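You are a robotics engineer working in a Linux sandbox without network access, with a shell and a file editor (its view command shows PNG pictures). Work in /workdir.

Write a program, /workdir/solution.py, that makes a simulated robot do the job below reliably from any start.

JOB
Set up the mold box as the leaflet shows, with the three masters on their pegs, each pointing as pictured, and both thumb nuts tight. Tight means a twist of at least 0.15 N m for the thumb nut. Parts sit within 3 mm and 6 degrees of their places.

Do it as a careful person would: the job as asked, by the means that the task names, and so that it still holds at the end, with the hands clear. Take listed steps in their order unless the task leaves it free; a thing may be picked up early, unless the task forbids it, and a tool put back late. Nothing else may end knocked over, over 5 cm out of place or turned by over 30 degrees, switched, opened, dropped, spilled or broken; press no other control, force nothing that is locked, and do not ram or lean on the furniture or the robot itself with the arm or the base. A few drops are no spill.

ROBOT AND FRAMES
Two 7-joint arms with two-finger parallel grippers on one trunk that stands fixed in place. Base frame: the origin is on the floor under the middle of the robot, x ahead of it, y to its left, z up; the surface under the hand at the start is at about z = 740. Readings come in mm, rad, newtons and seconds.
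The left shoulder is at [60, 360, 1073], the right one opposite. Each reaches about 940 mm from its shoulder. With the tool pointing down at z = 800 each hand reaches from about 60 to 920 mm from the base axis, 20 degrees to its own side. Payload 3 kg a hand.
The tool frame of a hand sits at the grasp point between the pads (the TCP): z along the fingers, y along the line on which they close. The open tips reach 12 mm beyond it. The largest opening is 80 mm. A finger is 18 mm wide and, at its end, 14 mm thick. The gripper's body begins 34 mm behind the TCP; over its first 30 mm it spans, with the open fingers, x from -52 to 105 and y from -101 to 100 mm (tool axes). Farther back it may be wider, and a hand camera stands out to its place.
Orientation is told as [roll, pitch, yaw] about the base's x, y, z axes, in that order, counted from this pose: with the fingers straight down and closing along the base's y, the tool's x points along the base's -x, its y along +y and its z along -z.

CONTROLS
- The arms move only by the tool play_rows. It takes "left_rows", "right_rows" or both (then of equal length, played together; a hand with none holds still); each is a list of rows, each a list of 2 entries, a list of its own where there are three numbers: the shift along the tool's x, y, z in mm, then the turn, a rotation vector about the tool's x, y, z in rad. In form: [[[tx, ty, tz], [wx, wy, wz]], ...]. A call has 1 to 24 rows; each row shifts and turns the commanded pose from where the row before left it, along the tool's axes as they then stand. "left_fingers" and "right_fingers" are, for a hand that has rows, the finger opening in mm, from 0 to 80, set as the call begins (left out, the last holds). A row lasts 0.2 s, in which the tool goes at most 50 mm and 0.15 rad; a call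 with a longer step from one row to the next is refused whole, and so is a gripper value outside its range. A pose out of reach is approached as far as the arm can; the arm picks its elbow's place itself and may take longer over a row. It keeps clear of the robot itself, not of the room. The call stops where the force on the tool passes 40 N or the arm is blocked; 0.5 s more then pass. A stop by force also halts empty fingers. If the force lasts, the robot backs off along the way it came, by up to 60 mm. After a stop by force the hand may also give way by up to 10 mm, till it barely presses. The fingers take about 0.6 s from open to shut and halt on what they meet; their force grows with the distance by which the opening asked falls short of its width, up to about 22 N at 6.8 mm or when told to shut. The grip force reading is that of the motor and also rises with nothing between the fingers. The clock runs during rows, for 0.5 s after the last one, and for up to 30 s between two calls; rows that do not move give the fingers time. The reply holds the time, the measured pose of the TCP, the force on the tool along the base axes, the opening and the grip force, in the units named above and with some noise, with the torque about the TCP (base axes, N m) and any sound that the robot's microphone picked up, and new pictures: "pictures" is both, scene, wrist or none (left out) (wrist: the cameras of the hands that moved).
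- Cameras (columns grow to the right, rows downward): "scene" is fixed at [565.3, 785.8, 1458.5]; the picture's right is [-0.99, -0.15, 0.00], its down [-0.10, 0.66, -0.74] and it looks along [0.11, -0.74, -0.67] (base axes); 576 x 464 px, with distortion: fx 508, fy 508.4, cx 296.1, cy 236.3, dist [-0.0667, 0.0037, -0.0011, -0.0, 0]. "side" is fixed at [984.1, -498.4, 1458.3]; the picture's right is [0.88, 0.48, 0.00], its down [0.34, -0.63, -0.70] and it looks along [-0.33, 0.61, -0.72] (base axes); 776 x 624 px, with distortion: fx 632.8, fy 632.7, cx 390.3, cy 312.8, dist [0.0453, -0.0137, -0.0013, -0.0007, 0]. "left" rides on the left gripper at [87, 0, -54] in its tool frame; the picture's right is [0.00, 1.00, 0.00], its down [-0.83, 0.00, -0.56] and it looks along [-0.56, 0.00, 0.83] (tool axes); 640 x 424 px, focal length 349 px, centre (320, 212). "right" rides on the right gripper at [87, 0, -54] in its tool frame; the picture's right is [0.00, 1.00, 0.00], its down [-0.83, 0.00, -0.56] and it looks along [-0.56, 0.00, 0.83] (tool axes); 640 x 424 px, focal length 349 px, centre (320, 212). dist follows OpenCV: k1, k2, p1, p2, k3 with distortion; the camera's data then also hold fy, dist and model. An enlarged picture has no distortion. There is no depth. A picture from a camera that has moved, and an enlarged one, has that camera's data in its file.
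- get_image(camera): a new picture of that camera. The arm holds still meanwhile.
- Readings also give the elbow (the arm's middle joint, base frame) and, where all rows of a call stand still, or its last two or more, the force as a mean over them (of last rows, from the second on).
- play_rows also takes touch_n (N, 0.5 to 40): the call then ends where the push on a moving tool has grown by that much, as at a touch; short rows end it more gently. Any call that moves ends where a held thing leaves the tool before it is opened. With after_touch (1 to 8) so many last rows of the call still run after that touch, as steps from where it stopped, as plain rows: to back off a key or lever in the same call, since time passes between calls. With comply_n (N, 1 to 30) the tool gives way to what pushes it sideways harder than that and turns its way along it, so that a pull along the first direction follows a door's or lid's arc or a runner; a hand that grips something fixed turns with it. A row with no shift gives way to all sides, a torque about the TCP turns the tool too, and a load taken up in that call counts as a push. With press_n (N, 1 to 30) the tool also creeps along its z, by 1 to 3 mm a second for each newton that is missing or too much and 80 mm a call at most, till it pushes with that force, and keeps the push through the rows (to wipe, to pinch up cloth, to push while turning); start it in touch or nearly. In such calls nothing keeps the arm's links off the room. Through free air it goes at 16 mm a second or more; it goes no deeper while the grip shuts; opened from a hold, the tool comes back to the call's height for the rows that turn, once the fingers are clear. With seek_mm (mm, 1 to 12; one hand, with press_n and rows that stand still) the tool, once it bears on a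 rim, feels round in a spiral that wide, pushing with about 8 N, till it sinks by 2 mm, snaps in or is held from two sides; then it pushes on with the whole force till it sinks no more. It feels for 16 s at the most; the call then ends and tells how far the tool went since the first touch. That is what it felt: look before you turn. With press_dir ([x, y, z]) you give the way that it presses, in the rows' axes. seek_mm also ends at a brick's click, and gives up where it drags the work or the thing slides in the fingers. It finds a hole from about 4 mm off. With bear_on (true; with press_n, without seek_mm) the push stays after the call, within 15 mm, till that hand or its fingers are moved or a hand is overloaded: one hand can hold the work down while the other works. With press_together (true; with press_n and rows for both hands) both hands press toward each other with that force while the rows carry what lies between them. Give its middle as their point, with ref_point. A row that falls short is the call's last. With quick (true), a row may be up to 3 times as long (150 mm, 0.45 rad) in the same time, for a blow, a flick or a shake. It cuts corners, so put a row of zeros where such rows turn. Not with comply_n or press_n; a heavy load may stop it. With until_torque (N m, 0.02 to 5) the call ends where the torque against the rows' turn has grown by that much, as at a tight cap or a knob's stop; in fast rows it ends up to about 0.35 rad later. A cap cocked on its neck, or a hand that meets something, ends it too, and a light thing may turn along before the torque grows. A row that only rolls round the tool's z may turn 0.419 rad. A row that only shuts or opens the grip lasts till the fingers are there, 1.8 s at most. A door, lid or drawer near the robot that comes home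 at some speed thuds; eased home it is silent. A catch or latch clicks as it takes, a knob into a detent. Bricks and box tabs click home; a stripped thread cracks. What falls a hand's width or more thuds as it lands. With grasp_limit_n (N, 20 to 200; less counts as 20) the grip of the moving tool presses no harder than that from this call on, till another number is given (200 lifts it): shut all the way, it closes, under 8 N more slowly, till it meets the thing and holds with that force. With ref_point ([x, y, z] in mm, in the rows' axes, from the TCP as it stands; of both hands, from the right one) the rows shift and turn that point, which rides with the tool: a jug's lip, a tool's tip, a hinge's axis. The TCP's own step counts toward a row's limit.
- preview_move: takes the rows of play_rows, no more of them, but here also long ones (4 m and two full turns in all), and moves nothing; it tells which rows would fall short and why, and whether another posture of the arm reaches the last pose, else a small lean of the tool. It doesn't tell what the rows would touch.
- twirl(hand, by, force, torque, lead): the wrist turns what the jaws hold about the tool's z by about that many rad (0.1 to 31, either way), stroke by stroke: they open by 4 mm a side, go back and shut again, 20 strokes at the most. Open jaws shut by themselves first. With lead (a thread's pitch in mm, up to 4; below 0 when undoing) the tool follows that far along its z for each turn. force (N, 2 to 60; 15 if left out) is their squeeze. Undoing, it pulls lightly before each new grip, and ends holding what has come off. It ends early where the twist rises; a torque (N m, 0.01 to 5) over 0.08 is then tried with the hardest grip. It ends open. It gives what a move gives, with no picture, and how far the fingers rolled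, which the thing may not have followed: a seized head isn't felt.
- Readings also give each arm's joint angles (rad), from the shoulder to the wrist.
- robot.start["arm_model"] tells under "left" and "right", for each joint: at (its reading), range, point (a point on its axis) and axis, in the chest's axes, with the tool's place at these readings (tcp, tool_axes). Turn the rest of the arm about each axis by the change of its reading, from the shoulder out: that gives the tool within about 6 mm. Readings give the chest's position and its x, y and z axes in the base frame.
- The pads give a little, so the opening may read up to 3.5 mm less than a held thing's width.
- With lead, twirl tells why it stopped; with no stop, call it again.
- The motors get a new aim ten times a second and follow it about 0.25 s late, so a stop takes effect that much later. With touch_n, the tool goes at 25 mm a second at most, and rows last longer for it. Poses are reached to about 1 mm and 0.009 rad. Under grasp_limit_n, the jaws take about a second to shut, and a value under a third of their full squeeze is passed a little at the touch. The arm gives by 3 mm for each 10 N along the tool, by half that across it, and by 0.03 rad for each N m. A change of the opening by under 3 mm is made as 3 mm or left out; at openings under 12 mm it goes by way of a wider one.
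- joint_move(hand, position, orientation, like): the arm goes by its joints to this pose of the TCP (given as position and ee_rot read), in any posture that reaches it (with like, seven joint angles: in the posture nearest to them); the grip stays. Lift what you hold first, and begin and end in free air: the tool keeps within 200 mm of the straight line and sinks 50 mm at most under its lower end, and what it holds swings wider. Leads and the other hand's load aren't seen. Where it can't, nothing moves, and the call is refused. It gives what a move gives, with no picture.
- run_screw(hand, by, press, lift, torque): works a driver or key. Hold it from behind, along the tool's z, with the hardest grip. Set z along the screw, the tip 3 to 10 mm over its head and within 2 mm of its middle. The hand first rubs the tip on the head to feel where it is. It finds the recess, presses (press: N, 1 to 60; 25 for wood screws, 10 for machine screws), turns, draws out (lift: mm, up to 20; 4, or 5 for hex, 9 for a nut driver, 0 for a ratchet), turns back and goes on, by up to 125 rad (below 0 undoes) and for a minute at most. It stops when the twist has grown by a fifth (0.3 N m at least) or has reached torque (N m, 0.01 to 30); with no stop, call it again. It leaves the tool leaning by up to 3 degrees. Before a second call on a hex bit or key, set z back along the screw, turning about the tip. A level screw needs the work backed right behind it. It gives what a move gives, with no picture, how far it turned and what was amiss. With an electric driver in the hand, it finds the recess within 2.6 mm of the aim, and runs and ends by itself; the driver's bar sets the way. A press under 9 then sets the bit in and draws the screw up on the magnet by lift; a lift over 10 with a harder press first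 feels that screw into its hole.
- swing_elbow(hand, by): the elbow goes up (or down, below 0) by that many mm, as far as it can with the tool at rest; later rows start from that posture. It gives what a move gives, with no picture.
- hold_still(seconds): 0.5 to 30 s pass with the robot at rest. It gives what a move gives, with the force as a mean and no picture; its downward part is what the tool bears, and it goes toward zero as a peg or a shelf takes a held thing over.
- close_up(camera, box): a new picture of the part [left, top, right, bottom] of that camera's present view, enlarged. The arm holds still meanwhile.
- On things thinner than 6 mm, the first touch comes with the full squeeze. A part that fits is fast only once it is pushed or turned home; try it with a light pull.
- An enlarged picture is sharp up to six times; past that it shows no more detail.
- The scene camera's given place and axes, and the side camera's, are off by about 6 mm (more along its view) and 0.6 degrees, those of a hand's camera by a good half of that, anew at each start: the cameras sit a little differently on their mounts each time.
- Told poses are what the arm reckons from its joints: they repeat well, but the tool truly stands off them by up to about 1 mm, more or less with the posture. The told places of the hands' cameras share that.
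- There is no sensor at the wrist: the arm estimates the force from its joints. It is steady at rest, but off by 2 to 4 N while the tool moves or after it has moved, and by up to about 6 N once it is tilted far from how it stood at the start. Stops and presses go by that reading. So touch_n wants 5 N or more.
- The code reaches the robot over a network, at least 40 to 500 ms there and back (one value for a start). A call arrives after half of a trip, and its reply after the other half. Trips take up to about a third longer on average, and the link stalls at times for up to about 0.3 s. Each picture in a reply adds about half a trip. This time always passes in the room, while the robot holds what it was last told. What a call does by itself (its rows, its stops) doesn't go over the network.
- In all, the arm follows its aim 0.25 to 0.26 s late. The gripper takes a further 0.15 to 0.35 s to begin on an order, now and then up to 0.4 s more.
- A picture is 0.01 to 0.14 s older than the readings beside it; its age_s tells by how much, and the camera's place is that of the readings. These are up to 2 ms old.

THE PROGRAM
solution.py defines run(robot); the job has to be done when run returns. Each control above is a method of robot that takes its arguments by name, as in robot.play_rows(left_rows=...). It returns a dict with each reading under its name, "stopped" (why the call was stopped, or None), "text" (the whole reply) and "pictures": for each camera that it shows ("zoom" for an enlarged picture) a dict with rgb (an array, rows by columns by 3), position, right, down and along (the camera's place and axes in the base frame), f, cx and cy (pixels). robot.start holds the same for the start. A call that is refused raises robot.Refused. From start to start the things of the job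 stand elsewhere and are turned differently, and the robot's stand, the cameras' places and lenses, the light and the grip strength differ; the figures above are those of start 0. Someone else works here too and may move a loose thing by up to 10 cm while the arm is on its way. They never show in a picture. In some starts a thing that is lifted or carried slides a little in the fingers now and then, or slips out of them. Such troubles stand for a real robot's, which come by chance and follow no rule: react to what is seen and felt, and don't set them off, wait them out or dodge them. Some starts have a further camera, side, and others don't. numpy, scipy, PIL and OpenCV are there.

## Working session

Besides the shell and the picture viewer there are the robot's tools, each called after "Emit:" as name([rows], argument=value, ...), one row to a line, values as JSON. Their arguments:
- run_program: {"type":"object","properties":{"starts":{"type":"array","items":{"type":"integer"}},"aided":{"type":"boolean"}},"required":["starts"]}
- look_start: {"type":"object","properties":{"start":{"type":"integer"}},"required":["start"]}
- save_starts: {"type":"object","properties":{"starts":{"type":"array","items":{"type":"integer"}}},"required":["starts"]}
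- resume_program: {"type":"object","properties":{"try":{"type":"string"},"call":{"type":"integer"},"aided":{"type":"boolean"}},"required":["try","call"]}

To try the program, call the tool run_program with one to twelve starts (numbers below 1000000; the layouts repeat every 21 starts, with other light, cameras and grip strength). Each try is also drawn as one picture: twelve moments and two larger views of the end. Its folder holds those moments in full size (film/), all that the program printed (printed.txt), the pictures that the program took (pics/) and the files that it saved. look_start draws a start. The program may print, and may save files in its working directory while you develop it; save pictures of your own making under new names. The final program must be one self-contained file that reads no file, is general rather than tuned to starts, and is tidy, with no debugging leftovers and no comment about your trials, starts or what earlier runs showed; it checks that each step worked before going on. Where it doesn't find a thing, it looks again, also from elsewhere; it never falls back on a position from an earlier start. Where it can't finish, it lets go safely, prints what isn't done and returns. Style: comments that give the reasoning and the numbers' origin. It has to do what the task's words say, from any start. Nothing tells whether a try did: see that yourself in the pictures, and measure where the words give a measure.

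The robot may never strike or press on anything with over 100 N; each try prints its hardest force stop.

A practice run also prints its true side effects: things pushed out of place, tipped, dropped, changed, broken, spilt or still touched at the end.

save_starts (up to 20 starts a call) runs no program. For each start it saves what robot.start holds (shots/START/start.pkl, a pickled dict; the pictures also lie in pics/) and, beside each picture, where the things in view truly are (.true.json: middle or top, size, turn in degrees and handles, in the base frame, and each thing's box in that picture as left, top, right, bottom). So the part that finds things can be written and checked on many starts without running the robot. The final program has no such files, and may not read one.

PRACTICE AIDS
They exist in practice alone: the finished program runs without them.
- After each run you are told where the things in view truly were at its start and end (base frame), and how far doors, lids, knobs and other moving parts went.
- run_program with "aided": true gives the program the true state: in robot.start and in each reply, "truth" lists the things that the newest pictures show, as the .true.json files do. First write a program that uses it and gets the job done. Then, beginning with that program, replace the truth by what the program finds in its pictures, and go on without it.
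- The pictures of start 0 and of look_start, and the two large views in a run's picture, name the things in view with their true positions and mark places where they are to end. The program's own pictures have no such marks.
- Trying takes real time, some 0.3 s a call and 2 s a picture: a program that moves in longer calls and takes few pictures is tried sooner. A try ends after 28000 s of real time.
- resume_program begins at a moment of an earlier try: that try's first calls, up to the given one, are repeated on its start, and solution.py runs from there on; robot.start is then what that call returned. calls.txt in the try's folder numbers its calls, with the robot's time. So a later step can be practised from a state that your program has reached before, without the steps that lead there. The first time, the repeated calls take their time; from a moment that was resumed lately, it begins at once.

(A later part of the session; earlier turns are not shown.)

```bash
cd /workdir; cat src/45_colour.py src/50_fit.py src/55_find.py
```

```text
# ---------------------------------------------------------------------------
# Colours, taken against the table's own, which cancels light, cast and exposure
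# ---------------------------------------------------------------------------

# Ranges of hue (degrees), saturation and brightness, from samples of each material.
COLOURS = {
    "red": ((-28, 12), (0.40, 9), (0.12, 9)),
    "orange": ((8, 30), (0.45, 9), (0.45, 9)),
    "yellow": ((30, 64), (0.53, 9), (0.12, 9)),
    "teal": ((155, 203), (0.33, 9), (0.10, 9)),
    "blue": ((207, 250), (0.42, 9), (0.15, 9)),
    "table": ((-99, 999), (-1, 0.12), (0.8, 9)),
    "wood": ((18, 52), (0.16, 0.55), (0.45, 9)),
    "white": ((180, 275), (0.06, 0.3), (0.62, 9)),
    "dark": ((-99, 999), (-1, 0.42), (-1, 0.62)),
    "black": ((-99, 999), (-1, 0.45), (-1, 0.45)),
}


def table_colour(rgb, guess):
    """The median of the pixels that are about the table's guessed colour."""
    ratios = np.log((rgb.reshape(-1, 3) + 1) / guess)
    level = ratios.mean(1, keepdims=True)
    like = (np.abs(ratios - level).max(1) < 0.06) & (np.abs(level[:, 0]) < 0.6)
    return np.median(rgb.reshape(-1, 3)[like], 0) if like.mean() > 0.03 else guess


def commonest_colour(views):
    """Most of the work area is bare table, so the median of its colour ratios is the table's."""
    spots = at_height(np.mgrid[540:860:8, -550:650:8].reshape(2, -1).T, TABLE_Z)
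    colours = []
    for view in views:
        pixels = view.project(spots)[0]
        colours.append(sample(view.rgb, pixels[view.shows(pixels)][None])[0] + 1)
    colours = np.concatenate(colours)
    ratios = np.median(colours / colours[:, 1:2], 0)
    return table_colour(colours, ratios * np.percentile(colours[:, 1], 60))


def likeness(view, colour):
    """A picture from 0 to 1 of how well each pixel fits the colour."""
    if "hsv" not in view.cache:
        smooth = cv2.GaussianBlur(view.rgb, (0, 0), 0.7)
        balanced = smooth / table_colour(smooth[::4, ::4], view.table).astype(np.float32)
        view.cache["hsv"] = cv2.cvtColor(balanced, cv2.COLOR_RGB2HSV)
        view.cache["hsv"][..., 0] = (view.cache["hsv"][..., 0] + 60) % 360 - 60
    if colour not in view.cache:
        # A bar's sheen (0.4) and its shadow (0.45) come close, so black fades slowly.
        widths = (8, 0.1, 0.3 if colour == "black" else 0.08)
        ramps = [np.minimum(values - low, high - values) / width + 0.5 for values, (low, high), width
                 in zip(cv2.split(view.cache["hsv"]), COLOURS[colour], widths)]
        view.cache[colour] = np.clip(np.min(ramps, 0), 0, 1)
    return view.cache[colour]


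# ---------------------------------------------------------------------------
# Fitting a shape's pose to the edges in pictures
# ---------------------------------------------------------------------------


def sample(image, pixels):
    pixels = pixels.astype(np.float32)
    return cv2.remap(image, pixels[..., 0], pixels[..., 1], cv2.INTER_LINEAR,
                     borderMode=cv2.BORDER_REPLICATE)


def find_edges(shape, place, view, others, reach):
    """Searches across each visible edge, `reach` mm to either side.

    Returns the points, their across directions and kinds, the offsets (mm) and
    strengths (0 to 1) of the three best candidates, and the size of a pixel there.
    """
    points, ways, across, kind = shape.seen_edges(place, view, others)
    if len(points) < 3:
        return None
    grain = view.project(points)[1] / view.f
    step = np.maximum(0.6 * grain, reach / 14)
    count = int(np.clip(np.max(reach / step), 4, 14)) + 3
    offsets = step[:, None] * np.arange(-count, count + 1)
    line = points[:, None] + offsets[..., None] * across[:, None]
    # Three lines side by side average the grain away.
    lines = [view.project(line + k * (step[:, None] * ways)[:, None])[0] for k in (-1.5, 0, 1.5)]
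    colours = np.mean([sample(view.rgb, pixels) for pixels in lines], 0)
    contrast = np.linalg.norm(colours[:, 2:] - colours[:, :-2], axis=2)
    strength = contrast ** 2 / (contrast ** 2 + (5 + 0.06 * colours[:, 1:-1].mean(2)) ** 2)
    peak = (contrast[:, 2:-2] >= contrast[:, 1:-3]) & (contrast[:, 2:-2] > contrast[:, 3:-1])
    strength = strength[:, 2:-2] * peak * view.shows(lines[1][:, 3:-3], 1)
    if shape.colour:
        # The silhouette has the part's colour inside only, a crease on both sides.
        own = sample(likeness(view, shape.colour), lines[1])
        inner, outer = own[:, :-6], own[:, 6:]
        gate = np.select([kind[:, None] > 0, kind[:, None] == 0],
                         [np.clip(1.5 * (inner - outer), 0, 1) + 0.1 * inner * outer,
                          np.minimum(inner, outer)], np.maximum(inner, outer))
        strength *= np.minimum(gate, 1)
    # Beside a strong edge, the ripples of the lens's sharpening count for little.
    strength *= np.sqrt(contrast[:, 2:-2] / (1e-3 + cv2.dilate(contrast, np.ones((1, 9)))[:, 2:-2]))
    best = np.argsort(-strength, 1)[:, :3]
    before, top, after = (np.take_along_axis(contrast, best + k, 1) for k in (1, 2, 3))
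    between = np.clip(0.5 * (after - before) / np.maximum(2 * top - before - after, 1e-3), -.5, .5)
    found = np.take_along_axis(offsets, best + 3, 1) + between * step[:, None]
    return points, across, kind, found, np.take_along_axis(strength, best, 1), grain


def nudged(place, change):
    """The pose after a small shift and turn (six numbers) in its own frame."""
    return place @ pose(change[:3], turn(change[3:]))


def difference(place, reference):
    change = inverse(reference) @ place
    return np.r_[change[:3, 3], turn_of(change[:3, :3])]


def stiffness(mm, degrees):
    """A prior's weights, from the spreads expected along and about a pose's axes."""
    return np.diag(np.r_[np.ones(3) * mm, np.ones(3) * degrees * DEG] ** -2.0)


class Fit:
    """A pose with the share of the expected edges that were found: its support.

    For a coloured part that counts the silhouette, and `detail` the lines within.
    """

    def __init__(self, place, support=0.0, detail=0.0, count=0, weights=None):
        self.place, self.support, self.detail = place, support, detail
        self.count, self.weights = count, weights


def fit(shape, place, views, prior, reaches=(4, 1.5, 0.8), others=(), anchor=None):
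    """Refines the pose, held to `anchor` (else to where it starts) by the prior."""
    anchor = place if anchor is None else anchor
    result = Fit(place)
    for reach in reaches:
        found = [find_edges(shape, place, v, list(others) + fingers_in(v), reach) for v in views]
        found = [f for f in found if f is not None]
        if not found:
            return Fit(place)
        points, across, kind, offsets, strength, grain = map(np.concatenate, zip(*found))
        across = across @ place[:3, :3]
        slopes = np.c_[across, np.cross(apply(inverse(place), points), across)]
        # An edge is good to half a pixel and the model to 0.1 mm; neighbours err
        # alike, so that many points count as no more than about 60.
        noise = np.hypot(0.5 * grain, 0.1)
        trust = np.where(kind == 0, 0.5, 1) * min(1, 60 / len(points))
        off_anchor, change = difference(place, anchor), np.zeros(6)
        for width in np.geomspace(0.7 * reach, 0.2 * reach, 8):
            spread = np.maximum(width, 1.5 * noise)[:, None]
            miss = offsets - (slopes @ change)[:, None]
            share = strength * np.exp(-0.5 * (miss / spread) ** 2)
            share /= share.sum(1, keepdims=True) + 0.15
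            weight = trust / np.maximum(noise, 0.25 * width) ** 2
            weights = slopes.T @ (slopes * (weight * share.sum(1))[:, None])
            pull = slopes.T @ (weight * np.sum(share * offsets, 1))
            change = np.linalg.solve(weights + prior, pull - prior @ off_anchor)
        place = nudged(place, change)
        miss = np.abs(offsets - (slopes @ change)[:, None])
        hit = np.max(np.minimum(2 * strength, 1) * (miss < 0.25 + 2 * noise[:, None]), 1)
        counted = kind > 0 if shape.colour and np.any(kind > 0) else kind < 2
        result = Fit(place, hit[counted].mean(), hit[~counted].sum() / (np.sum(~counted) + 5),
                     int(counted.sum()), weights)
    return result


# ---------------------------------------------------------------------------
# Finding things without knowing where they are
# ---------------------------------------------------------------------------

# The work area as a grid seen from above: rows run along x, columns along y.
AREA_LOW, AREA_HIGH, CELL = np.array([380.0, -640.0]), np.array([1120.0, 720.0]), 2.0
GRID = np.stack(np.meshgrid(*[np.arange(a, b, CELL) for a, b in zip(AREA_LOW, AREA_HIGH)],
                            indexing="ij"), -1)


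def fill(image, pixels, value):
    hull = cv2.convexHull(np.round(np.clip(pixels, -2e4, 2e4) * 16).astype(np.int32))
    cv2.fillConvexPoly(image, hull, value, cv2.LINE_8, 4)


def covered(view, things, margin=2):
    """The pixels that the fingers and these (shape, pose) pairs take up."""
    mask = np.zeros(view.rgb.shape[:2], np.uint8)
    for shape, place in list(things) + fingers_in(view):
        for prism in shape.prisms:
            pixels, depth = view.project(apply(place, prism.corners))
            if np.any(depth > 1):
                fill(mask, pixels, 1)
    return cv2.dilate(mask, np.ones((2 * margin + 1,) * 2, np.uint8)) > 0


def from_above(views, colours, z, skip=()):
    """Per colour, its mean likeness over the views at each cell, at that height."""
    points = np.dstack([GRID, np.full(GRID.shape[:2], z)])
    sums, count = np.zeros((len(colours),) + GRID.shape[:2], np.float32), 0
    for view in views:
        pixels, depth = view.project(points)
        seen = view.shows(pixels) & (depth > 20)
        seen &= sample(covered(view, skip).astype(np.float32), pixels) < 0.5
        count = count + seen
        for total, colour in zip(sums, colours):
            total += seen * sample(likeness(view, colour), pixels)
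    return sums / np.maximum(count, 1).astype(np.float32)


def best_patches(chart, inside, around, yaws, count=1):
    """Poses (on the table) at which the outline `inside` has most of the chart and the
    rest of the outline `around` least. The best comes first; they lie well apart."""
    chart = cv2.resize(chart, None, fx=0.5, fy=0.5, interpolation=cv2.INTER_AREA)
    half = int(np.linalg.norm(around, axis=1).max() / (2 * CELL)) + 1
    scores = []
    for yaw in yaws:
        stencil = np.zeros((2 * half + 1,) * 2, np.float32)
        for outline, value in ((around, -1), (inside, 1)):
            fill(stencil, (outline @ about_z(yaw)[:2, :2].T)[:, ::-1] / (2 * CELL) + half, value)
        stencil /= np.where(stencil > 0, np.sum(stencil > 0), np.sum(stencil < 0))
        scores.append(cv2.filter2D(chart, -1, stencil, borderType=cv2.BORDER_CONSTANT))
    scores, places = np.array(scores), []
    for _ in range(count):
        k, i, j = np.unravel_index(np.argmax(scores), scores.shape)
        places.append(pose((*(GRID[2 * i, 2 * j] + CELL / 2), TABLE_Z), about_z(yaws[k])))
        scores[:, max(i - half // 2, 0):i + half // 2, max(j - half // 2, 0):j + half // 2] = -1
    return places


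def outline_planes(view, colour, level, near, radius, skip):
    """Planes through the camera that touch the patch of this colour about `near`.

    Rows are a normal (outward) and its distance from the origin. Where the
    patch meets something that may hide the rest of it, it gives none.
    """
    hidden = covered(view, skip)
    hidden[:2], hidden[-2:], hidden[:, :2], hidden[:, -2:] = True, True, True, True
    centre, depth = view.project(near)
    span = radius * view.f / max(depth, 1)
    rows, columns = np.ogrid[:hidden.shape[0], :hidden.shape[1]]
    away = np.hypot(columns - centre[0], rows - centre[1]) / span
    mask = ((likeness(view, colour) > level) & ~hidden & (away < 1.8)).astype(np.uint8)
    # Opening takes away threads of shadow, about 2 mm wide, that join it to other patches.
    size = max(2, round(2 * view.f / max(depth, 100)))
    labels = cv2.connectedComponents(cv2.morphologyEx(mask, cv2.MORPH_OPEN, np.ones((size, size))))[1]
    votes = np.bincount(labels.ravel(), np.exp(-2 * away ** 2).ravel())
    if len(votes) < 2 or depth < 20:
        return np.zeros((0, 4))
    patch = cv2.dilate((labels == 1 + np.argmax(votes[1:])).astype(np.uint8), np.ones((3, 3))) & mask
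    pixels = np.argwhere(patch)[:, ::-1]
    doubtful = cv2.dilate((hidden | (away >= 1.8)).astype(np.uint8), np.ones((5, 5)))
    planes = []
    for way in arc(1, count=24):
        touch = pixels[np.argmax(pixels @ way)]
        if not doubtful[touch[1], touch[0]]:
            line = touch + 0.5 * way + np.outer((1, -1), (-way[1], way[0]))
            normal = unit(np.cross(*view.rays(line)))
            planes.append(np.r_[normal, normal @ view.camera[:3, 3]])
    return np.reshape(planes, (-1, 4))


def all_attitudes():
    """Rotations about 18 degrees apart: 125 ways up, spread as on a sunflower, by 20 turns."""
    k = np.arange(124)
    up, around = 1 - k / 61.5, k * 2.39996
    ups = np.c_[np.sqrt(1 - up ** 2) * np.cos(around), np.sqrt(1 - up ** 2) * np.sin(around), up]
    return np.array([swing((0, 0, 1), u) @ about_z(a) for u in ups for a in np.arange(20) * 18 * DEG])


ATTITUDES = all_attitudes()


def poses_within(kind, planes, count=5):
    """The poses, unlike each other, in which the part best touches all the planes."""
    normals, distances = planes[:, :3], planes[:, 3]
    corners = (kind.corners - kind.middle).astype(np.float32)
    turned = (normals @ ATTITUDES).astype(np.float32)
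    gaps = distances - (turned @ corners.T).max(2)
    shifts = gaps @ np.linalg.pinv(normals).T
    misfit = np.abs(gaps - shifts @ normals.T).mean(1)
    # Parts mostly lie the right way up, so those attitudes are always tried.
    tried = np.r_[np.argsort(misfit)[:40], np.argsort(misfit[:20])[:6]]
    results = []
    for axes, shift in zip(ATTITUDES[tried], shifts[tried]):
        for width in (8, 4, 2, 2, 1, 1, 1):
            levers = corners[np.argmax(normals @ axes @ corners.T, 1)] @ axes.T
            miss = distances - np.sum(normals * (levers + shift), 1)
            slopes = np.c_[normals, np.cross(levers, normals)]
            weighted = slopes.T / (1 + (miss / width) ** 2)
            change = np.linalg.solve(weighted @ slopes + np.diag([.01] * 3 + [10] * 3), weighted @ miss)
            axes, shift = turn(change[3:]) @ axes, shift + change[:3]
        place = pose(shift - axes @ kind.middle, axes)
        sunk = max(0, TABLE_Z - 2 - apply(place, kind.corners)[:, 2].min())
        results.append((np.minimum(np.abs(miss), 3).mean() + 0.2 * sunk, place))
    places = []
    for _, place in sorted(results, key=lambda result: result[0]):
        if len(places) < count and all(unlike(kind, place, other) > 3 for other in places):
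            places.append(place)
    return places


def unlike(kind, a, b):
    """How far the part's corners at one pose are from its corners at the other, at the most."""
    gaps = apply(a, kind.corners)[:, None] - apply(b, kind.corners)
    return np.linalg.norm(gaps, axis=2).min(1).max()


def marking_strength(kind, place, views, others=()):
    """How clearly a master's socket shows, or None where it faces away."""
    scores = []
    for view in views:
        # At a grazing view the rim can't be told from the face's own edges.
        facing = unit(place[:3, 3] - view.camera[:3, 3]) @ place[:3, 2]
        found = find_edges(kind, place, view, list(others) + fingers_in(view), 1.0)
        if facing > 0.35 and found is not None and np.sum(found[2] < 0) > 12:
            offsets, strength, grain = (x[found[2] < 0] for x in found[3:])
            spread = 0.25 + 0.5 * grain[:, None]
            scores.append(np.max(strength * np.exp(-0.5 * (offsets / spread) ** 2), 1).mean())
    return max(scores, default=None)


def right_way_round(kind, place, views, others=()):
    """Of the poses that differ only in the socket, the one that the pictures bear out.

    A socket that shows nowhere is on the side that faces away, or else down."""
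    def score(p):
        strength = marking_strength(kind, p, views, others)
        return (0.3 if strength is None else strength) + 0.02 * p[2, 2]
    return max((place @ t for t in kind.looks), key=score) if kind in MASTERS else place


def look_alikes(kind, things):
    """Those of the things whose colour could pass for this kind's."""
    return [(shape, place) for shape, place in things
            if shape is LEAFLET or shape.colour == kind.colour or (shape is BASE and kind is BAR)]


def identify(kinds, near, views, others):
    """Which of these kinds (of one colour) lies about `near`, and its fitted pose."""
    colour, radius = kinds[0].colour, kinds[0].radius
    skip = look_alikes(kinds[0], others)
    best, best_score = (kinds[0], Fit(None)), 0
    for level in (0.55, 0.8, 0.25):
        planes = [outline_planes(view, colour, level, near, radius, skip) for view in views]
        for kind in kinds if sum(len(p) >= 8 for p in planes) >= 2 else ():
            for place in poses_within(kind, np.concatenate(planes)):
                result = fit(kind, place, views, stiffness(3, 8), (2.5, 1.2, 0.8), others)
                score = result.support + 0.2 * result.detail + 0.05 * (tilt(result.place) < 8 * DEG)
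                if score > best_score:
                    result.place = right_way_round(kind, result.place, views, others)
                    best, best_score = (kind, result), score
        if best[1].support > 0.85:
            break
    return best
```

```bash
cd /workdir; cat src/60_scene.py src/70_plan.py
```

```text
# ---------------------------------------------------------------------------
# What is known of the table
# ---------------------------------------------------------------------------

FLAT = stiffness((8, 8, 0.01), (0.01, 0.01, 4))  # a thing that stands on a known level


def find_base(views):
    """The base's pose from scratch; the orange triangle tells its front from its back."""
    chart = from_above(views, ["dark"], BASE_TOP)[0]
    results = [fit(BASE, raised(place, BASE_TOP - TABLE_Z), views, FLAT, (10, 6, 4))
               for place in best_patches(chart, rectangle(-102, 102, -68, 68),
                                         rectangle(-118, 118, -84, 84), np.arange(0, 180, 4) * DEG, 3)]
    place = max(results, key=lambda result: result.support).place
    spots = at_height(TRIANGLE.mean(0) + np.mgrid[-8:9, -8:9].reshape(2, -1).T, 0)

    def orange(p):
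        return sum(sample(likeness(v, "orange"), v.project(apply(p, spots))[0][None]).sum()
                   for v in views if v.shows(v.project(apply(p, spots))[0]).all())
    return max((place, place @ HALF_TURN), key=orange)


def find_pads(views):
    """Where one hand's pictures show its own pads, as a fitted pose in its tool frame."""
    view = copy.copy(views[0])
    view.rgb = np.median([v.rgb for v in views], 0)
    view.camera, view.opening = inverse(view.tool) @ view.camera, None
    lines, inward = pad_lines(views[0].opening)
    shifts = np.mgrid[-12:13, -12:13, -12:13].reshape(3, -1).T
    light = np.log(view.rgb.mean(2) + 5)
    outer, inner = (sample(light, view.project(shifts[:, None] + lines.edges[:, :3] + k * inward)[0])
                    for k in (-0.8, 0.8))
    start = pose(shifts[np.argmax(np.sum(outer - inner, 1))])
    return fit(lines, start, [view], stiffness(3, 0.02), (1.2, 0.8, 0.5))


def calibrate(arms, views, base):
    """Finds how the hand cameras truly sit, and with that the base's pose.

    The pads, always in view, fix where a camera is. The base, flat and the same
    from every side, fixes how it is turned. The views are corrected in place.
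    """
    names = [arm.name for arm in arms]

    def sighting(name, camera, result, true, mm, degrees):
        scatter = np.linalg.inv(result.weights + 1e-6 * np.eye(6)) + np.linalg.inv(stiffness(mm, degrees))
        return (6 * names.index(name), camera, inverse(camera) @ result.place, true,
                np.linalg.cholesky(np.linalg.inv(scatter)).T)

    def residuals(x, sightings):
        # The brief gives the mounts as off by some 4 mm and 0.35 degrees.
        out = [x[:12] / np.tile([4, 4, 4, 0.35 * DEG, 0.35 * DEG, 0.35 * DEG], 2)]
        for k, camera, seen, true, root in sightings:
            true = nudged(base, (x[12], x[13], 0, 0, 0, x[14])) if true is None else true
            out.append(root @ difference(true, nudged(camera, x[k:k + 6]) @ seen))
        return np.concatenate(out)

    for reaches in ((10, 6, 3, 1.5, 0.8), (2, 1, 0.6)):
        sightings = []
        for arm in arms:
            own = [view for view in views if view.hand == arm.name]
            pads = find_pads(own)
            if pads.support > 0.6:
                sightings.append(sighting(arm.name, arm.mount, pads, np.eye(4), 0.1, 5))
            for view in own:
                result = fit(BASE, base, [view], stiffness(10, 1), reaches)
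                if result.support > 0.7 and result.count > 150:
                    # Beside the edges' noise, the told tool pose errs by some 0.7 mm.
                    sightings.append(sighting(arm.name, view.camera, result, None, 0.7, 0.15))
        x = least_squares(residuals, np.zeros(15), args=(sightings,), loss="soft_l1",
                          x_scale=[1, 1, 1, .005, .005, .005] * 2 + [1, 1, .005]).x
        base = nudged(base, (x[12], x[13], 0, 0, 0, x[14]))
        for k, arm in enumerate(arms):
            arm.mount = nudged(arm.mount, x[6 * k:6 * k + 6])
        for view in views:
            view.camera = view.tool @ arms[names.index(view.hand)].mount
    return base


def find_flat(shape, starts, views):
    """The best fit of a thing that stands on the table, from these rough poses."""
    return max((fit(shape, start, views, FLAT, (6, 3, 1.5)) for start in starts),
               key=lambda result: result.support)


def read_drawing(view, leaflet):
    """Each master's seat on the base as the leaflet's drawing from above has it."""
    place = fit(LEAFLET, leaflet, [view], stiffness(4, 1), (3, 1.5, 0.8)).place @ DRAWING
    slips = np.mgrid[-4:5, -4:5].reshape(2, -1, 1).transpose(1, 2, 0) / 2  # up to 2 mm each way

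    def mean(image, points, seat):
        drawn = DRAWING_SCALE * apply(seat, at_height((points + slips).reshape(-1, 2), 0))
        return sample(image, view.project(apply(place, drawn))[0].reshape(len(slips), -1, 2)).mean(1)

    def clear_best(options, score):
        scores = [np.max(score(option)) for option in options]
        if sorted(scores)[-2] > 0.85 * max(scores) - 0.01:
            raise Trouble("the leaflet's drawing is not clear")
        return options[np.argmax(scores)]

    # The triangle tells which way round the base is drawn.
    core = (TRIANGLE + 2 * TRIANGLE.mean(0)) / 3
    place = place @ clear_best([np.eye(4), HALF_TURN], lambda way: mean(likeness(view, "orange"), core, way))
    seats, light = {}, view.rgb.max(2) / view.table.max()
    for kind in MASTERS:
        # Colour tells the peg. It blurs more than brightness, which tells the way it points.
        peg = clear_best([pose((k * PEG_PITCH, 0, 0)) for k in (-1, 0, 1)],
                         lambda seat: mean(likeness(view, kind.colour), arc(4), seat))
        rim, ways = along_outline(kind.prisms[0].outline, 1.0)
        outward = ways[:, ::-1] * (1, -1)
        seats[kind] = clear_best([peg @ pose(axes=about_z(q * math.pi / 2)) for q in range(4)],
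                                 lambda seat: mean(light, rim - 1.6 * outward, seat)
                                 - mean(light, rim + 0.3 * outward, seat))
    return seats


def nearest_views(views, point, count=3):
    """The views that show the point largest, clear of the picture's edge and the fingers."""
    def distance(view):
        pixels, depth = view.project(point)
        clear = view.shows(pixels, 15) and not covered(view, [], 15)[tuple(pixels.astype(int)[::-1])]
        return depth / view.f + (0 if clear else 100)
    return sorted(views, key=distance)[:count]


class Part:
    def __init__(self, kind, place):
        self.kind, self.place = kind, place

    @property
    def middle(self):
        return apply(self.place, self.kind.middle)


class Scene:
    """The fixtures, the base, the parts that lie about and those that sit in the box."""

    def __init__(self, views, base):
        self.base, self.loose, self.seated = base, [], []
        table, wood, white = from_above(views, ["table", "wood", "white"], TABLE_Z + 6)
        rows = cv2.blur(table.mean(1)[:, None], (1, 3))[:, 0]
        self.table_edge = GRID[np.argmax(rows[4:110] - rows[:106]) + 2, 0, 0]
        wood[GRID[..., 0] < self.table_edge] = 0
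        near_square = np.arange(-8, 9, 2) * DEG
        woods = best_patches(wood, rectangle(-105, 105, -98, 98), rectangle(-125, 125, -118, 118),
                             near_square, 2)
        woods = [[place @ pose((0, v, 0)) for v in (-8, 0, 8)] for place in woods]
        # The rack is the one under the long walls.
        teal = from_above(views, ["teal"], TABLE_Z + 40)[0]
        woods.sort(key=lambda starts: teal[np.abs(GRID - starts[1][:2, 3]).max(2) < 105].sum())
        self.board, self.rack = (find_flat(shape, starts, views).place
                                 for shape, starts in zip((BOARD, RACK), woods))
        white[GRID[..., 0] < self.table_edge + 100] = 0
        feet = best_patches(white, rectangle(-210, 210, 0, 20), rectangle(-240, 240, -20, 20),
                            np.arange(-120, -59, 1.5) * DEG, 2)
        self.leaflet = find_flat(LEAFLET, [foot @ pose((u, v, 0)) for foot in feet
                                           for u in (-5, 5) for v in (-8, 0, 8)], views).place
        for k, x in enumerate(RACK_SLOTS):
            self.loose.append(Part(LONG_WALL if k % 2 else SHORT_WALL,
                                   self.rack @ pose((x, 0, 5), about_z(math.pi / 2))))

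    def things(self, without=None):
        """All that is known to stand on the table, as (shape, pose) pairs."""
        return ([(BASE, self.base), (RACK, self.rack), (BOARD, self.board), (LEAFLET, self.leaflet)]
                + [(kind, self.base @ seat) for kind, seat in self.seated]
                + [(part.kind, part.place) for part in self.loose if part is not without])

    def level(self, point):
        """The height of the flat top under a point."""
        for shape, place in self.things()[:3]:
            slab, local = shape.prisms[0], apply(inverse(place), point)
            if np.all(np.abs(local[:2]) < slab.outline.max(0)):
                return place[2, 3] + slab.z1
        return TABLE_Z

    def shown(self, kind, place, views, others):
        """The share of the part's visible outline that has its colour just inside, or None."""
        values = []
        for view in views:
            points, _, across, sort = kind.seen_edges(place, view, others + fingers_in(view))
            pixels = view.project((points - 2 * across)[sort > 0])[0]
            if len(pixels) > 15:
                values.append(sample(likeness(view, kind.colour), pixels[None])[0])
        return np.concatenate(values).mean() if values else None

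    def update(self, views, families):
        """Forgets parts of these families that are gone from their places, and finds new ones."""
        for kinds in families:
            for part in [part for part in self.loose if part.kind in kinds]:
                share = self.shown(part.kind, part.place, views, self.things(part))
                if share is not None and share < 0.3:
                    self.loose.remove(part)
            for near in self.patches(kinds, views):
                kind, result = identify(kinds, near, nearest_views(views, near), self.things())
                if result.support > 0.55:
                    self.loose.append(Part(kind, result.place))

    def patches(self, kinds, views):
        """Middles of the patches of the kinds' colour that no known thing accounts for."""
        skip, found = look_alikes(kinds[0], self.things()), []
        chart = from_above(views, [kinds[0].colour], TABLE_Z + 14, skip)[0]
        chart[GRID[..., 0] < self.table_edge + 4] = 0
        chart[apply(inverse(self.leaflet), at_height(GRID.reshape(-1, 2), 0))[:, 1].reshape(chart.shape) > 120] = 0
        mask = cv2.morphologyEx((chart > 0.4).astype(np.uint8), cv2.MORPH_OPEN, np.ones((3, 3)))
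        _, _, stats, middles = cv2.connectedComponentsWithStats(mask)
        # In mm^2, a patch is from a third to four times the part's face.
        face = np.prod(np.sort(np.ptp(kinds[0].corners, axis=0))[1:])
        for size, middle in zip(stats[1:, cv2.CC_STAT_AREA] * CELL ** 2, middles[1:]):
            if 0.15 * face < size < 4 * face:
                found.append(np.r_[AREA_LOW + CELL * middle[::-1], TABLE_Z + 12])
        return found


FAMILIES = ((HEART,), (DROP,), (STAR, NUT), (BAR,))


# ---------------------------------------------------------------------------
# Planning: what the hand would touch, and which grips work at both ends
# ---------------------------------------------------------------------------


def lattice(x0, x1, y0, y1, z, gap):
    xs, ys = (np.linspace(a, b, 1 + math.ceil((b - a) / gap)) for a, b in ((x0, x1), (y0, y1)))
    return at_height(np.stack(np.meshgrid(xs, ys), -1).reshape(-1, 2), z)


def hand_points():
    """Points on the hand's outside (tool frame), measured with the other hand's camera.

    Returns them for shut fingers, and for each the side to which opening moves it.
    """
    finger = np.concatenate([lattice(-9, 9, 0, 14.2, 12, 3.6)] + [
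        lattice(-half, half, outer - 10, outer, z, 5)
        for half, outer, z in ((9, 14.2, 3), (9, 14.2, -6), (10, 20, -14), (10.5, 26, -22))])
    rest = np.concatenate([
        lattice(-20, 20, -101, 101, -33, 6), lattice(-30, 30, -101, 101, -80, 15),  # body
        lattice(-52, -28, -17, 17, -45, 6), lattice(-52, -28, -17, 17, -80, 12),  # plug
        lattice(74, 110, -15, 15, -47, 6), lattice(74, 110, -15, 15, -75, 12),  # camera
        lattice(30, 74, -8, 8, -68, 8),  # its stalk
        at_height(arc(55, count=24), -100), at_height(arc(90, count=24), -135)])  # wrist
    return (np.r_[finger, finger * (1, -1, 1), rest].astype(np.float32),
            np.repeat([1, -1, 0], [len(finger), len(finger), len(rest)]).astype(np.float32))


HAND, HAND_SIDES = hand_points()


class Relief:
    """The height of whatever stands at each square millimetre of the work area."""

    def __init__(self, things):
        self.heights = np.full((AREA_HIGH - AREA_LOW).astype(int), TABLE_Z, np.float32)
        slabs = []
        for shape, place in things:
            if shape is LEAFLET:
                slabs += [apply(place, at_height(rectangle(-211, 211, v, 200), 5 + (v + 4) * 1.73))
                          for v in range(-2, 150, 4)]
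            else:
                slabs += [apply(place, prism.corners) for prism in shape.prisms]
        for slab in sorted(slabs, key=lambda corners: corners[:, 2].max()):
            fill(self.heights, (slab[:, :2] - AREA_LOW)[:, ::-1], float(slab[:, 2].max()))
        self.widened = {}

    def under(self, points, margin):
        """The greatest height within `margin` mm of each point."""
        if margin not in self.widened:
            disc = cv2.getStructuringElement(cv2.MORPH_ELLIPSE, (2 * margin + 1,) * 2)
            self.widened[margin] = cv2.dilate(self.heights, disc)
        cells = np.clip(points[..., :2] - AREA_LOW + 0.5, 0, AREA_HIGH - AREA_LOW - 1).astype(int)
        return self.widened[margin][cells[..., 0], cells[..., 1]]

    def headroom(self, tools, openings, margin, load=None):
        """For each tool pose, how far hand and load could sink before they touch."""
        tools = np.reshape(tools, (-1, 4, 4)).astype(np.float32)
        points, sides = HAND, HAND_SIDES
        if load is not None:
            points, sides = np.r_[points, load], np.r_[sides, np.zeros(len(load))]
        spread = np.reshape(openings, (-1, 1, 1)) / 2 * sides[:, None] * tools[:, None, :3, 1]
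        points = points @ tools[:, :3, :3].transpose(0, 2, 1) + tools[:, None, :3, 3] + spread
        return np.min(points[..., 2] - self.under(points, margin), 1)


def reach_cost(arm, tools):
    """Infinite out of reach; it rises towards full stretch and the wrist's stops."""
    stretch, twist = arm.slack(tools)
    cost = np.maximum(0, 35 - stretch) / 25 + np.maximum(0, 0.7 - twist) * 2
    return np.where((stretch > 8) & (twist > 0.1), cost, np.inf)


def pose_cost(arm, relief, tools, widths, spares):
    """The cost of having the hand at each pose round a part, and the opening to use.

    The fingers get the first of the `spares` (mm beyond the part's width) that has room.
    """
    cost = reach_cost(arm, tools) + np.where(tools[:, 2, 2] < -0.6, 0, np.inf)
    best, openings = np.full(len(tools), np.inf), np.zeros(len(tools))
    some = np.flatnonzero(np.isfinite(cost))
    some = some[relief.headroom(tools[some], widths[some], 1) > 0.9] if len(some) else some
    for k, spare in enumerate(spares if len(some) else ()):
        # Under 12 mm the gripper would go by way of a wider opening.
        opening = np.clip(widths[some] + spare, 13, 80)
        tight, easy = (relief.headroom(tools[some], opening, margin) for margin in (1, 4))
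        here = cost[some] + 0.4 * k + np.select([easy > 2.5, easy > 0.9, tight > 0.9], [0, 0.4, 1.5], np.inf)
        openings[some] = np.where(here < best[some], opening, openings[some])
        best[some] = np.minimum(best[some], here)
    return best, openings


def seating_cost(arm, relief, kind, grips, widths, targets):
    """For each grip: the least cost of setting the part at a target, which one, and the opening."""
    results = [pose_cost(arm, relief, target @ grips, widths, (12, 7)) for target in targets]
    costs, openings = (np.array(column) for column in zip(*results))
    if kind is NUT:
        # A nut is turned about the tool's axis, so that has to be the nut's.
        costs[:, grips[:, 2, 2] > -math.cos(6 * DEG)] = np.inf
    which, every = np.argmin(costs, 0), np.arange(len(grips))
    return costs[which, every], which, openings[which, every]


def askew(kind):
    """Turns away from a true grip, with their cost, that bring a far part within reach.

    The closing pads draw the part into line: a bar swings round on the table, and
    a wall tips in its slot, which allows it about 6 degrees.
    """
    rolls = (0, -5, 5, -10, 10) if kind in (SHORT_WALL, LONG_WALL) else (0, -6, 6)
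    yaws = (0, -15, 15, -30, 30) if kind is BAR else (0,)
    return [(roll * DEG, yaw * DEG, 2 * bool(roll or yaw) + abs(roll) / 4 + abs(yaw) / 20)
            for roll in rolls for yaw in yaws]


Grasp = collections.namedtuple("Grasp", "cost arm part grip width tool opening")


def grasps(arm, relief, part, skews):
    """All the ways in which the arm can take the part where it lies, the cheapest first."""
    kind, found = part.kind, []
    for roll, yaw, extra in skews:
        tools = part.place @ kind.grips
        # Both turns are about the point of the part's underside below the TCP.
        pivots = apply(part.place, kind.grips[:, :3, 3] * (1, 1, 0))
        change = about_z(yaw) @ turn(roll * part.place[:3, 0])
        tools[:, :3, 3] = pivots + (tools[:, :3, 3] - pivots) @ change.T
        tools[:, :3, :3] = change @ tools[:, :3, :3]
        across = kind.widths / math.cos(yaw) + 30 * math.tan(abs(yaw))
        costs, openings = pose_cost(arm, relief, tools, across, (20, 13, 8))
        found += [Grasp(costs[k] + kind.costs[k] + extra, arm, part, kind.grips[k], kind.widths[k],
                        tools[k], openings[k]) for k in np.flatnonzero(np.isfinite(costs))]
    return sorted(found, key=lambda grasp: grasp.cost)


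def viewpoint(arm, relief, point, yaw, distance, opening=80, load=None):
    """A tool pose, as near to this yaw and distance as can be, whose camera looks at the point."""
    tools, costs = [], []
    for off in np.arange(-180, 180, 15) * DEG:
        for lean in np.arange(-36, 25, 12) * DEG:
            axes = tool_axes(yaw + off, lean)
            camera = pose(axes=axes) @ CAMERA_NOMINAL
            for farther in (0, 40, 90, 160, 260):
                tools.append(pose(point - (distance + farther) * camera[:3, 2] - camera[:3, 3], axes))
                costs.append(2 * abs(off) + 2 * abs(lean) + farther / 60)
    tools = np.array(tools)
    costs = costs + reach_cost(arm, tools)
    # Nearer than 330 mm to the trunk's axis the arm is in its own way.
    costs[tools[:, 0, 3] < 330] = np.inf
    for k in np.argsort(costs):
        if np.isfinite(costs[k]) and relief.headroom(tools[k], opening, 8, load)[0] > 20:
            return tools[k]
    return None
```

```bash
cd /workdir; cat tmp/off.py tmp/t10.py tmp/dbg.py tmp/mont.py; cat tmp/e2.py | head -150; ls runs
```

```text
import pickle, glob, sys
sys.path.insert(0,'/workdir/tmp')
from mont import mont
for _f in sorted(glob.glob('/workdir/src/[1-8]*.py')): exec(compile(open(_f).read(),_f,'exec'))
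def load(run):
    out=[]
    with open(glob.glob(f'/workdir/runs/{run}/views.pkl')[0],'rb') as fh:
        while True:
            try: d=pickle.load(fh)
            except EOFError: break
            v=View.__new__(View); v.__dict__.update(d); v.rgb=cv2.imdecode(d['png'],1).astype(np.float32); v.size=np.array(v.rgb.shape[1::-1]); v.cache={}
            out.append(v)
    return out
def bgr(v): return np.ascontiguousarray(v.rgb[...,::-1].astype(np.uint8))
np.set_printoptions(precision=3,suppress=True,linewidth=170)
def truth_pose(t,z=None):
    c=np.array(t['centre'],float)
    if z is not None: c[2]=z
    return pose(c,about_z(t['yaw']*DEG))
def draw(v,items,scale=1,others=()):
    im=cv2.resize(bgr(v),None,fx=scale,fy=scale,interpolation=cv2.INTER_CUBIC)
    for shape,place in items:
        p,_,_,k=shape.seen_edges(place,v,list(others)+fingers_in(v))
        for q,kk in zip(v.project(p)[0],k):
            cv2.circle(im,tuple(np.round(((q+0.5)*scale-0.5)*16).astype(int).tolist()),12,{1:(0,255,0),0:(255,255,0),-1:(255,0,255)}[kk],-1,cv2.LINE_AA,4)
    return im
def rectify(v,place,x0,x1,y0,y1,s,z=0):
    X,Y=np.meshgrid(x0+(np.arange(int((x1-x0)*s))+.5)/s,y1-(np.arange(int((y1-y0)*s))+.5)/s)
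    px=v.project(apply(place,np.stack([X,Y,0*X+z],-1)))[0].astype(np.float32)
    return cv2.remap(bgr(v),px[...,0],px[...,1],cv2.INTER_CUBIC)
def loadcal(run):
    V=load(run); C=pickle.load(open(f'/workdir/tmp/cal_{run}.pkl','rb'))
    for v in V:
        if v.hand=='left': v.camera=v.camera@C
    return V
def grid(im,x0,x1,y0,y1,s,d=5):
    im=im.copy(); o=im.copy()
    for x in np.arange(np.ceil(x0/d)*d,x1,d):
        cv2.line(o,(int((x-x0)*s),0),(int((x-x0)*s),im.shape[0]),(0,0,255) if x==0 else (255,255,255),1)
    for y in np.arange(np.ceil(y0/d)*d,y1,d):
        cv2.line(o,(0,int((y1-y)*s)),(im.shape[1],int((y1-y)*s)),(0,0,255) if y==0 else (255,255,255),1)
    return cv2.addWeighted(im,.7,o,.3,0)
def load6(s):
    run=f'006_start{s}'; V=load(run); C=pickle.load(open(f'/workdir/tmp/cal_{run}.pkl','rb'))
    for v in V: v.camera=v.camera@C[v.hand]
    return V,C['base']
RUNS=(0,1,2,3,5,7,10,12,13,14,16,18)
def set_table(V):
    for h in ('left','right'):
        t=commonest_colour([v for v in V if v.hand==h and v.tag=='survey'])
        for v in V:
            if v.hand==h: v.table=t
PAL={'red':(0,0,255),'orange':(0,128,255),'yellow':(0,255,255),'teal':(200,200,0),'blue':(255,0,0),'wood':(40,90,130),'white':(255,255,255),'dark':(110,110,110),'black':(0,0,0)}
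def classes(v):
    im=np.zeros(v.rgb.shape,np.float32)+(90,150,90)
    for c in ('wood','white','dark','black','red','orange','yellow','teal','blue'):
        l=likeness(v,c)[...,None]; im=im*(1-l)+l*np.array(PAL[c])
    return im.astype(np.uint8)
import time; t0=time.time()
exec(open('/workdir/tmp/off.py').read())
print('import',time.time()-t0,{k.name:len(k.grips) for k in MASTERS+(SHORT_WALL,LONG_WALL,BAR,NUT)},len(HAND))
import os
class Fake: pass
r=Fake(); r.start=pickle.load(open('/workdir/shots/0/start.pkl','rb')); arms=[Arm(r,'left'),Arm(r,'right')]
KIND={k.name:k for k in MASTERS+(SHORT_WALL,LONG_WALL,BAR,NUT)}
def scene(s):
    f=f'/workdir/tmp/scene{s}.pkl'
    if not os.path.exists(f):
        V,B=load6(s); set_table(V); W=[v for v in V if v.tag=='survey']; S=Scene(W,B); S.update(W,FAMILIES)
        pickle.dump({**S.__dict__,'loose':[(p.kind.name,p.place) for p in S.loose]},open(f,'wb'))
    S=Scene.__new__(Scene); S.__dict__.update(pickle.load(open(f,'rb'))); S.loose=[Part(KIND[n],p) for n,p in S.loose]; return S
def desc(g): return f"{g.arm.name[0]} c{g.cost:.1f} lean{math.degrees(math.acos(-g.grip[2,2])):.0f} tcpz{g.grip[2,3]:.0f} w{g.width:.0f} op{g.opening:.0f}"
if __name__=='__main__':
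  for s in RUNS:
    S=scene(s); t0=time.time(); out=[]
    for p in S.loose:
        R=Relief(S.things(p)); G=sorted([g for a in arms for g in grasps(a,R,p,askew(p.kind)[:1])],key=lambda g:g.cost)
        if not G: G=sorted([g for a in arms for g in grasps(a,R,p,askew(p.kind)[1:])],key=lambda g:g.cost); out.append('ASKEW')
        if not G or G[0].cost>1: out.append(f"{p.kind.name} {p.middle[:2].round()} t{tilt(p.place)/DEG:.0f}: {len(G)} "+(desc(G[0]) if G else 'NONE')+';')
    print(s,f'{time.time()-t0:.1f}s',*out)
import pickle, time
SAVED=[]
def keep(tag,view,**kw):
    d=dict(tag=tag,png=cv2.imencode('.png',view.rgb.astype(np.uint8))[1],f=view.f,centre=view.centre,tool=view.tool,camera=view.camera,opening=view.opening,hand=view.hand,**kw)
    SAVED.append(d)
    with open('views.pkl','ab') as fh: pickle.dump(d,fh)
    return view
def looking(target,dist,axes):
    cam=axes@CAMERA_NOMINAL[:3,:3]
    return pose(np.array(target,float)-cam[:,2]*dist-axes@CAMERA_NOMINAL[:3,3],axes)
import sys, cv2, numpy as np
def mont(files, cols, out, w=None, labels=None):
    ims=[cv2.imread(f) if isinstance(f,str) else f for f in files]
    if w: ims=[cv2.resize(i,(w,int(i.shape[0]*w/i.shape[1])),interpolation=cv2.INTER_AREA if w<i.shape[1] else cv2.INTER_CUBIC) for i in ims]
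    H=max(i.shape[0] for i in ims); W=max(i.shape[1] for i in ims)
    rows=(len(ims)+cols-1)//cols
    o=np.zeros((rows*H,cols*W,3),np.uint8)
    for k,i in enumerate(ims):
        o[k//cols*H:k//cols*H+i.shape[0],k%cols*W:k%cols*W+i.shape[1]]=i
        if labels: cv2.putText(o,str(labels[k]),(k%cols*W+4,k//cols*H+16),0,0.5,(0,0,255),2)
    cv2.imwrite(out,o)
if __name__=='__main__':
    import os
    fs=sys.argv[4:]
    mont(fs,int(sys.argv[2]),sys.argv[1],int(sys.argv[3]) or None,[os.path.basename(f) for f in fs])
def log(*a):
    with open('log.txt','a') as fh: print(*a,file=fh)
def run(robot):
    np.set_printoptions(precision=2,suppress=True,linewidth=200)
    T=robot.start['truth']
    L=Arm(robot,'left'); R=Arm(robot,'right')
    def shot(a,tag,**kw):
        rep=robot.get_image(camera=a.name); return keep(tag,View(rep['pictures'][a.name],a),all=rep['truth'],**kw)
    for a in (L,R): keep('start',View(robot.start['pictures'][a.name],a),all=T)
    def park(a): a.move(pose((380,400*a.side,1070),tool_axes(0)))
    for a,ys in ((L,(90,330)),(R,(-110,-330))):
        if a is L: park(R)
        for x,y,lean in ((520,ys[0],.15),(680,ys[0],0),(680,ys[1],0),(520,ys[1],.15)):
            a.move(pose((x,y,1080),tool_axes(0,lean))); v=shot(a,'survey')
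            if a is L and x==680 and y==90: keep('leafz',a.close_up([40,140,340,339]))
        park(a)
    last=L
    def use(a):
        nonlocal last
        if a is not last: park(last)
        last=a
    loose=[t for t in T if 'wall' not in t['name'] and 'leaf' not in t['name'] and 'base' not in t['name']]
    loose.sort(key=lambda t:t['centre'][1])
    for t in loose:
        c=np.array(t['centre']); a=L if c[1]>0 else R; use(a)
        b=math.atan2(*(c[:2]-a.shoulder[:2])[::-1])
        for off in (-40,40):
            for lean,d in ((0,210),(-.2,230),(-.3,280),(-.4,330)):
                P=looking(c,d,tool_axes(b+off*DEG,lean))
                if a.slack(P)[0]>10: break
            a.move(P); shot(a,'close',truth=t)
    log('views done',a.reply['clock'])
    def now(t,v):
        c=[u for u in v.all if u['name']==t['name']] if hasattr(v,'all') else []
    def tru(a,t,c):
        rep=robot.get_image(camera=a.name); cs=[u for u in rep['truth'] if u['name']==t['name']]
        u=min(cs,key=lambda u:np.linalg.norm(np.array(u['centre'])-c)) if cs else None
        keep('carry',View(rep['pictures'][a.name],a),all=rep['truth'],truth=u)
        return u
    walls=[t for t in T if 'wall' in t['name']][:2]
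    for t in [t for t in loose if t['tilt']==0][::2]+walls:
        c=np.array(t['centre']); a=L if c[1]>0 else R
        n=t['name']; yaw=t['yaw']*DEG+(math.pi/2 if n in('star master','heart master') else 0)
        if 'nut' in n: yaw=0
        b=math.atan2(*(c[:2]-a.shoulder[:2])[::-1]); yaw=b+wrap(yaw-b,math.pi)
        top=t['foot_top_z'][1]
        G=pose((c[0],c[1],top+1.5),tool_axes(yaw))
        if a.slack(G)[0]<10: continue
        use(a); a.move(raised(G,120),fingers=25 if 'wall' in n else 48)
        u=tru(a,t,c)
        if u is None or np.linalg.norm(np.array(u['centre'])-c)>3: log(n,'MOVED',t,u); continue
        s=a.move(G,step=20)
        if s: log(n,'stop going down',s); a.move(raised(G,120)); continue
        a.set_fingers(0); w=a.opening
        s=a.move(raised(G,100),step=25); u=tru(a,t,c+(0,0,100)); log(n,'w',w,a.opening,s,u and (np.array(u['centre'])-a.at[:3,3]+G[:3,3]-c,u['yaw']-t['yaw'],u['tilt']))
        if not s:
            s=a.move(shifted(G,(-100,0,100)),shifted(G,(0,0,100)),step=25) or a.move(raised(G,12),step=25)
            u=tru(a,t,c+(0,0,12)); log('    ',a.opening,s,u and (np.array(u['centre'])-a.at[:3,3]+G[:3,3]-c,u['yaw']-t['yaw'],u['tilt']))
        if s: log(a.reply['text'][:150]); continue
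        s=a.move(G,step=2,touch_n=8); log('    down',s,a.at[:3,3]-G[:3,3],a.force)
        a.set_fingers(25 if 'wall' in n else 48); a.move(raised(G,120))
003_start0
004_start0
005_start16
005_start19
006_start0
006_start1
006_start10
006_start12
006_start13
006_start14
006_start16
006_start18
006_start2
006_start3
006_start5
006_start7
```

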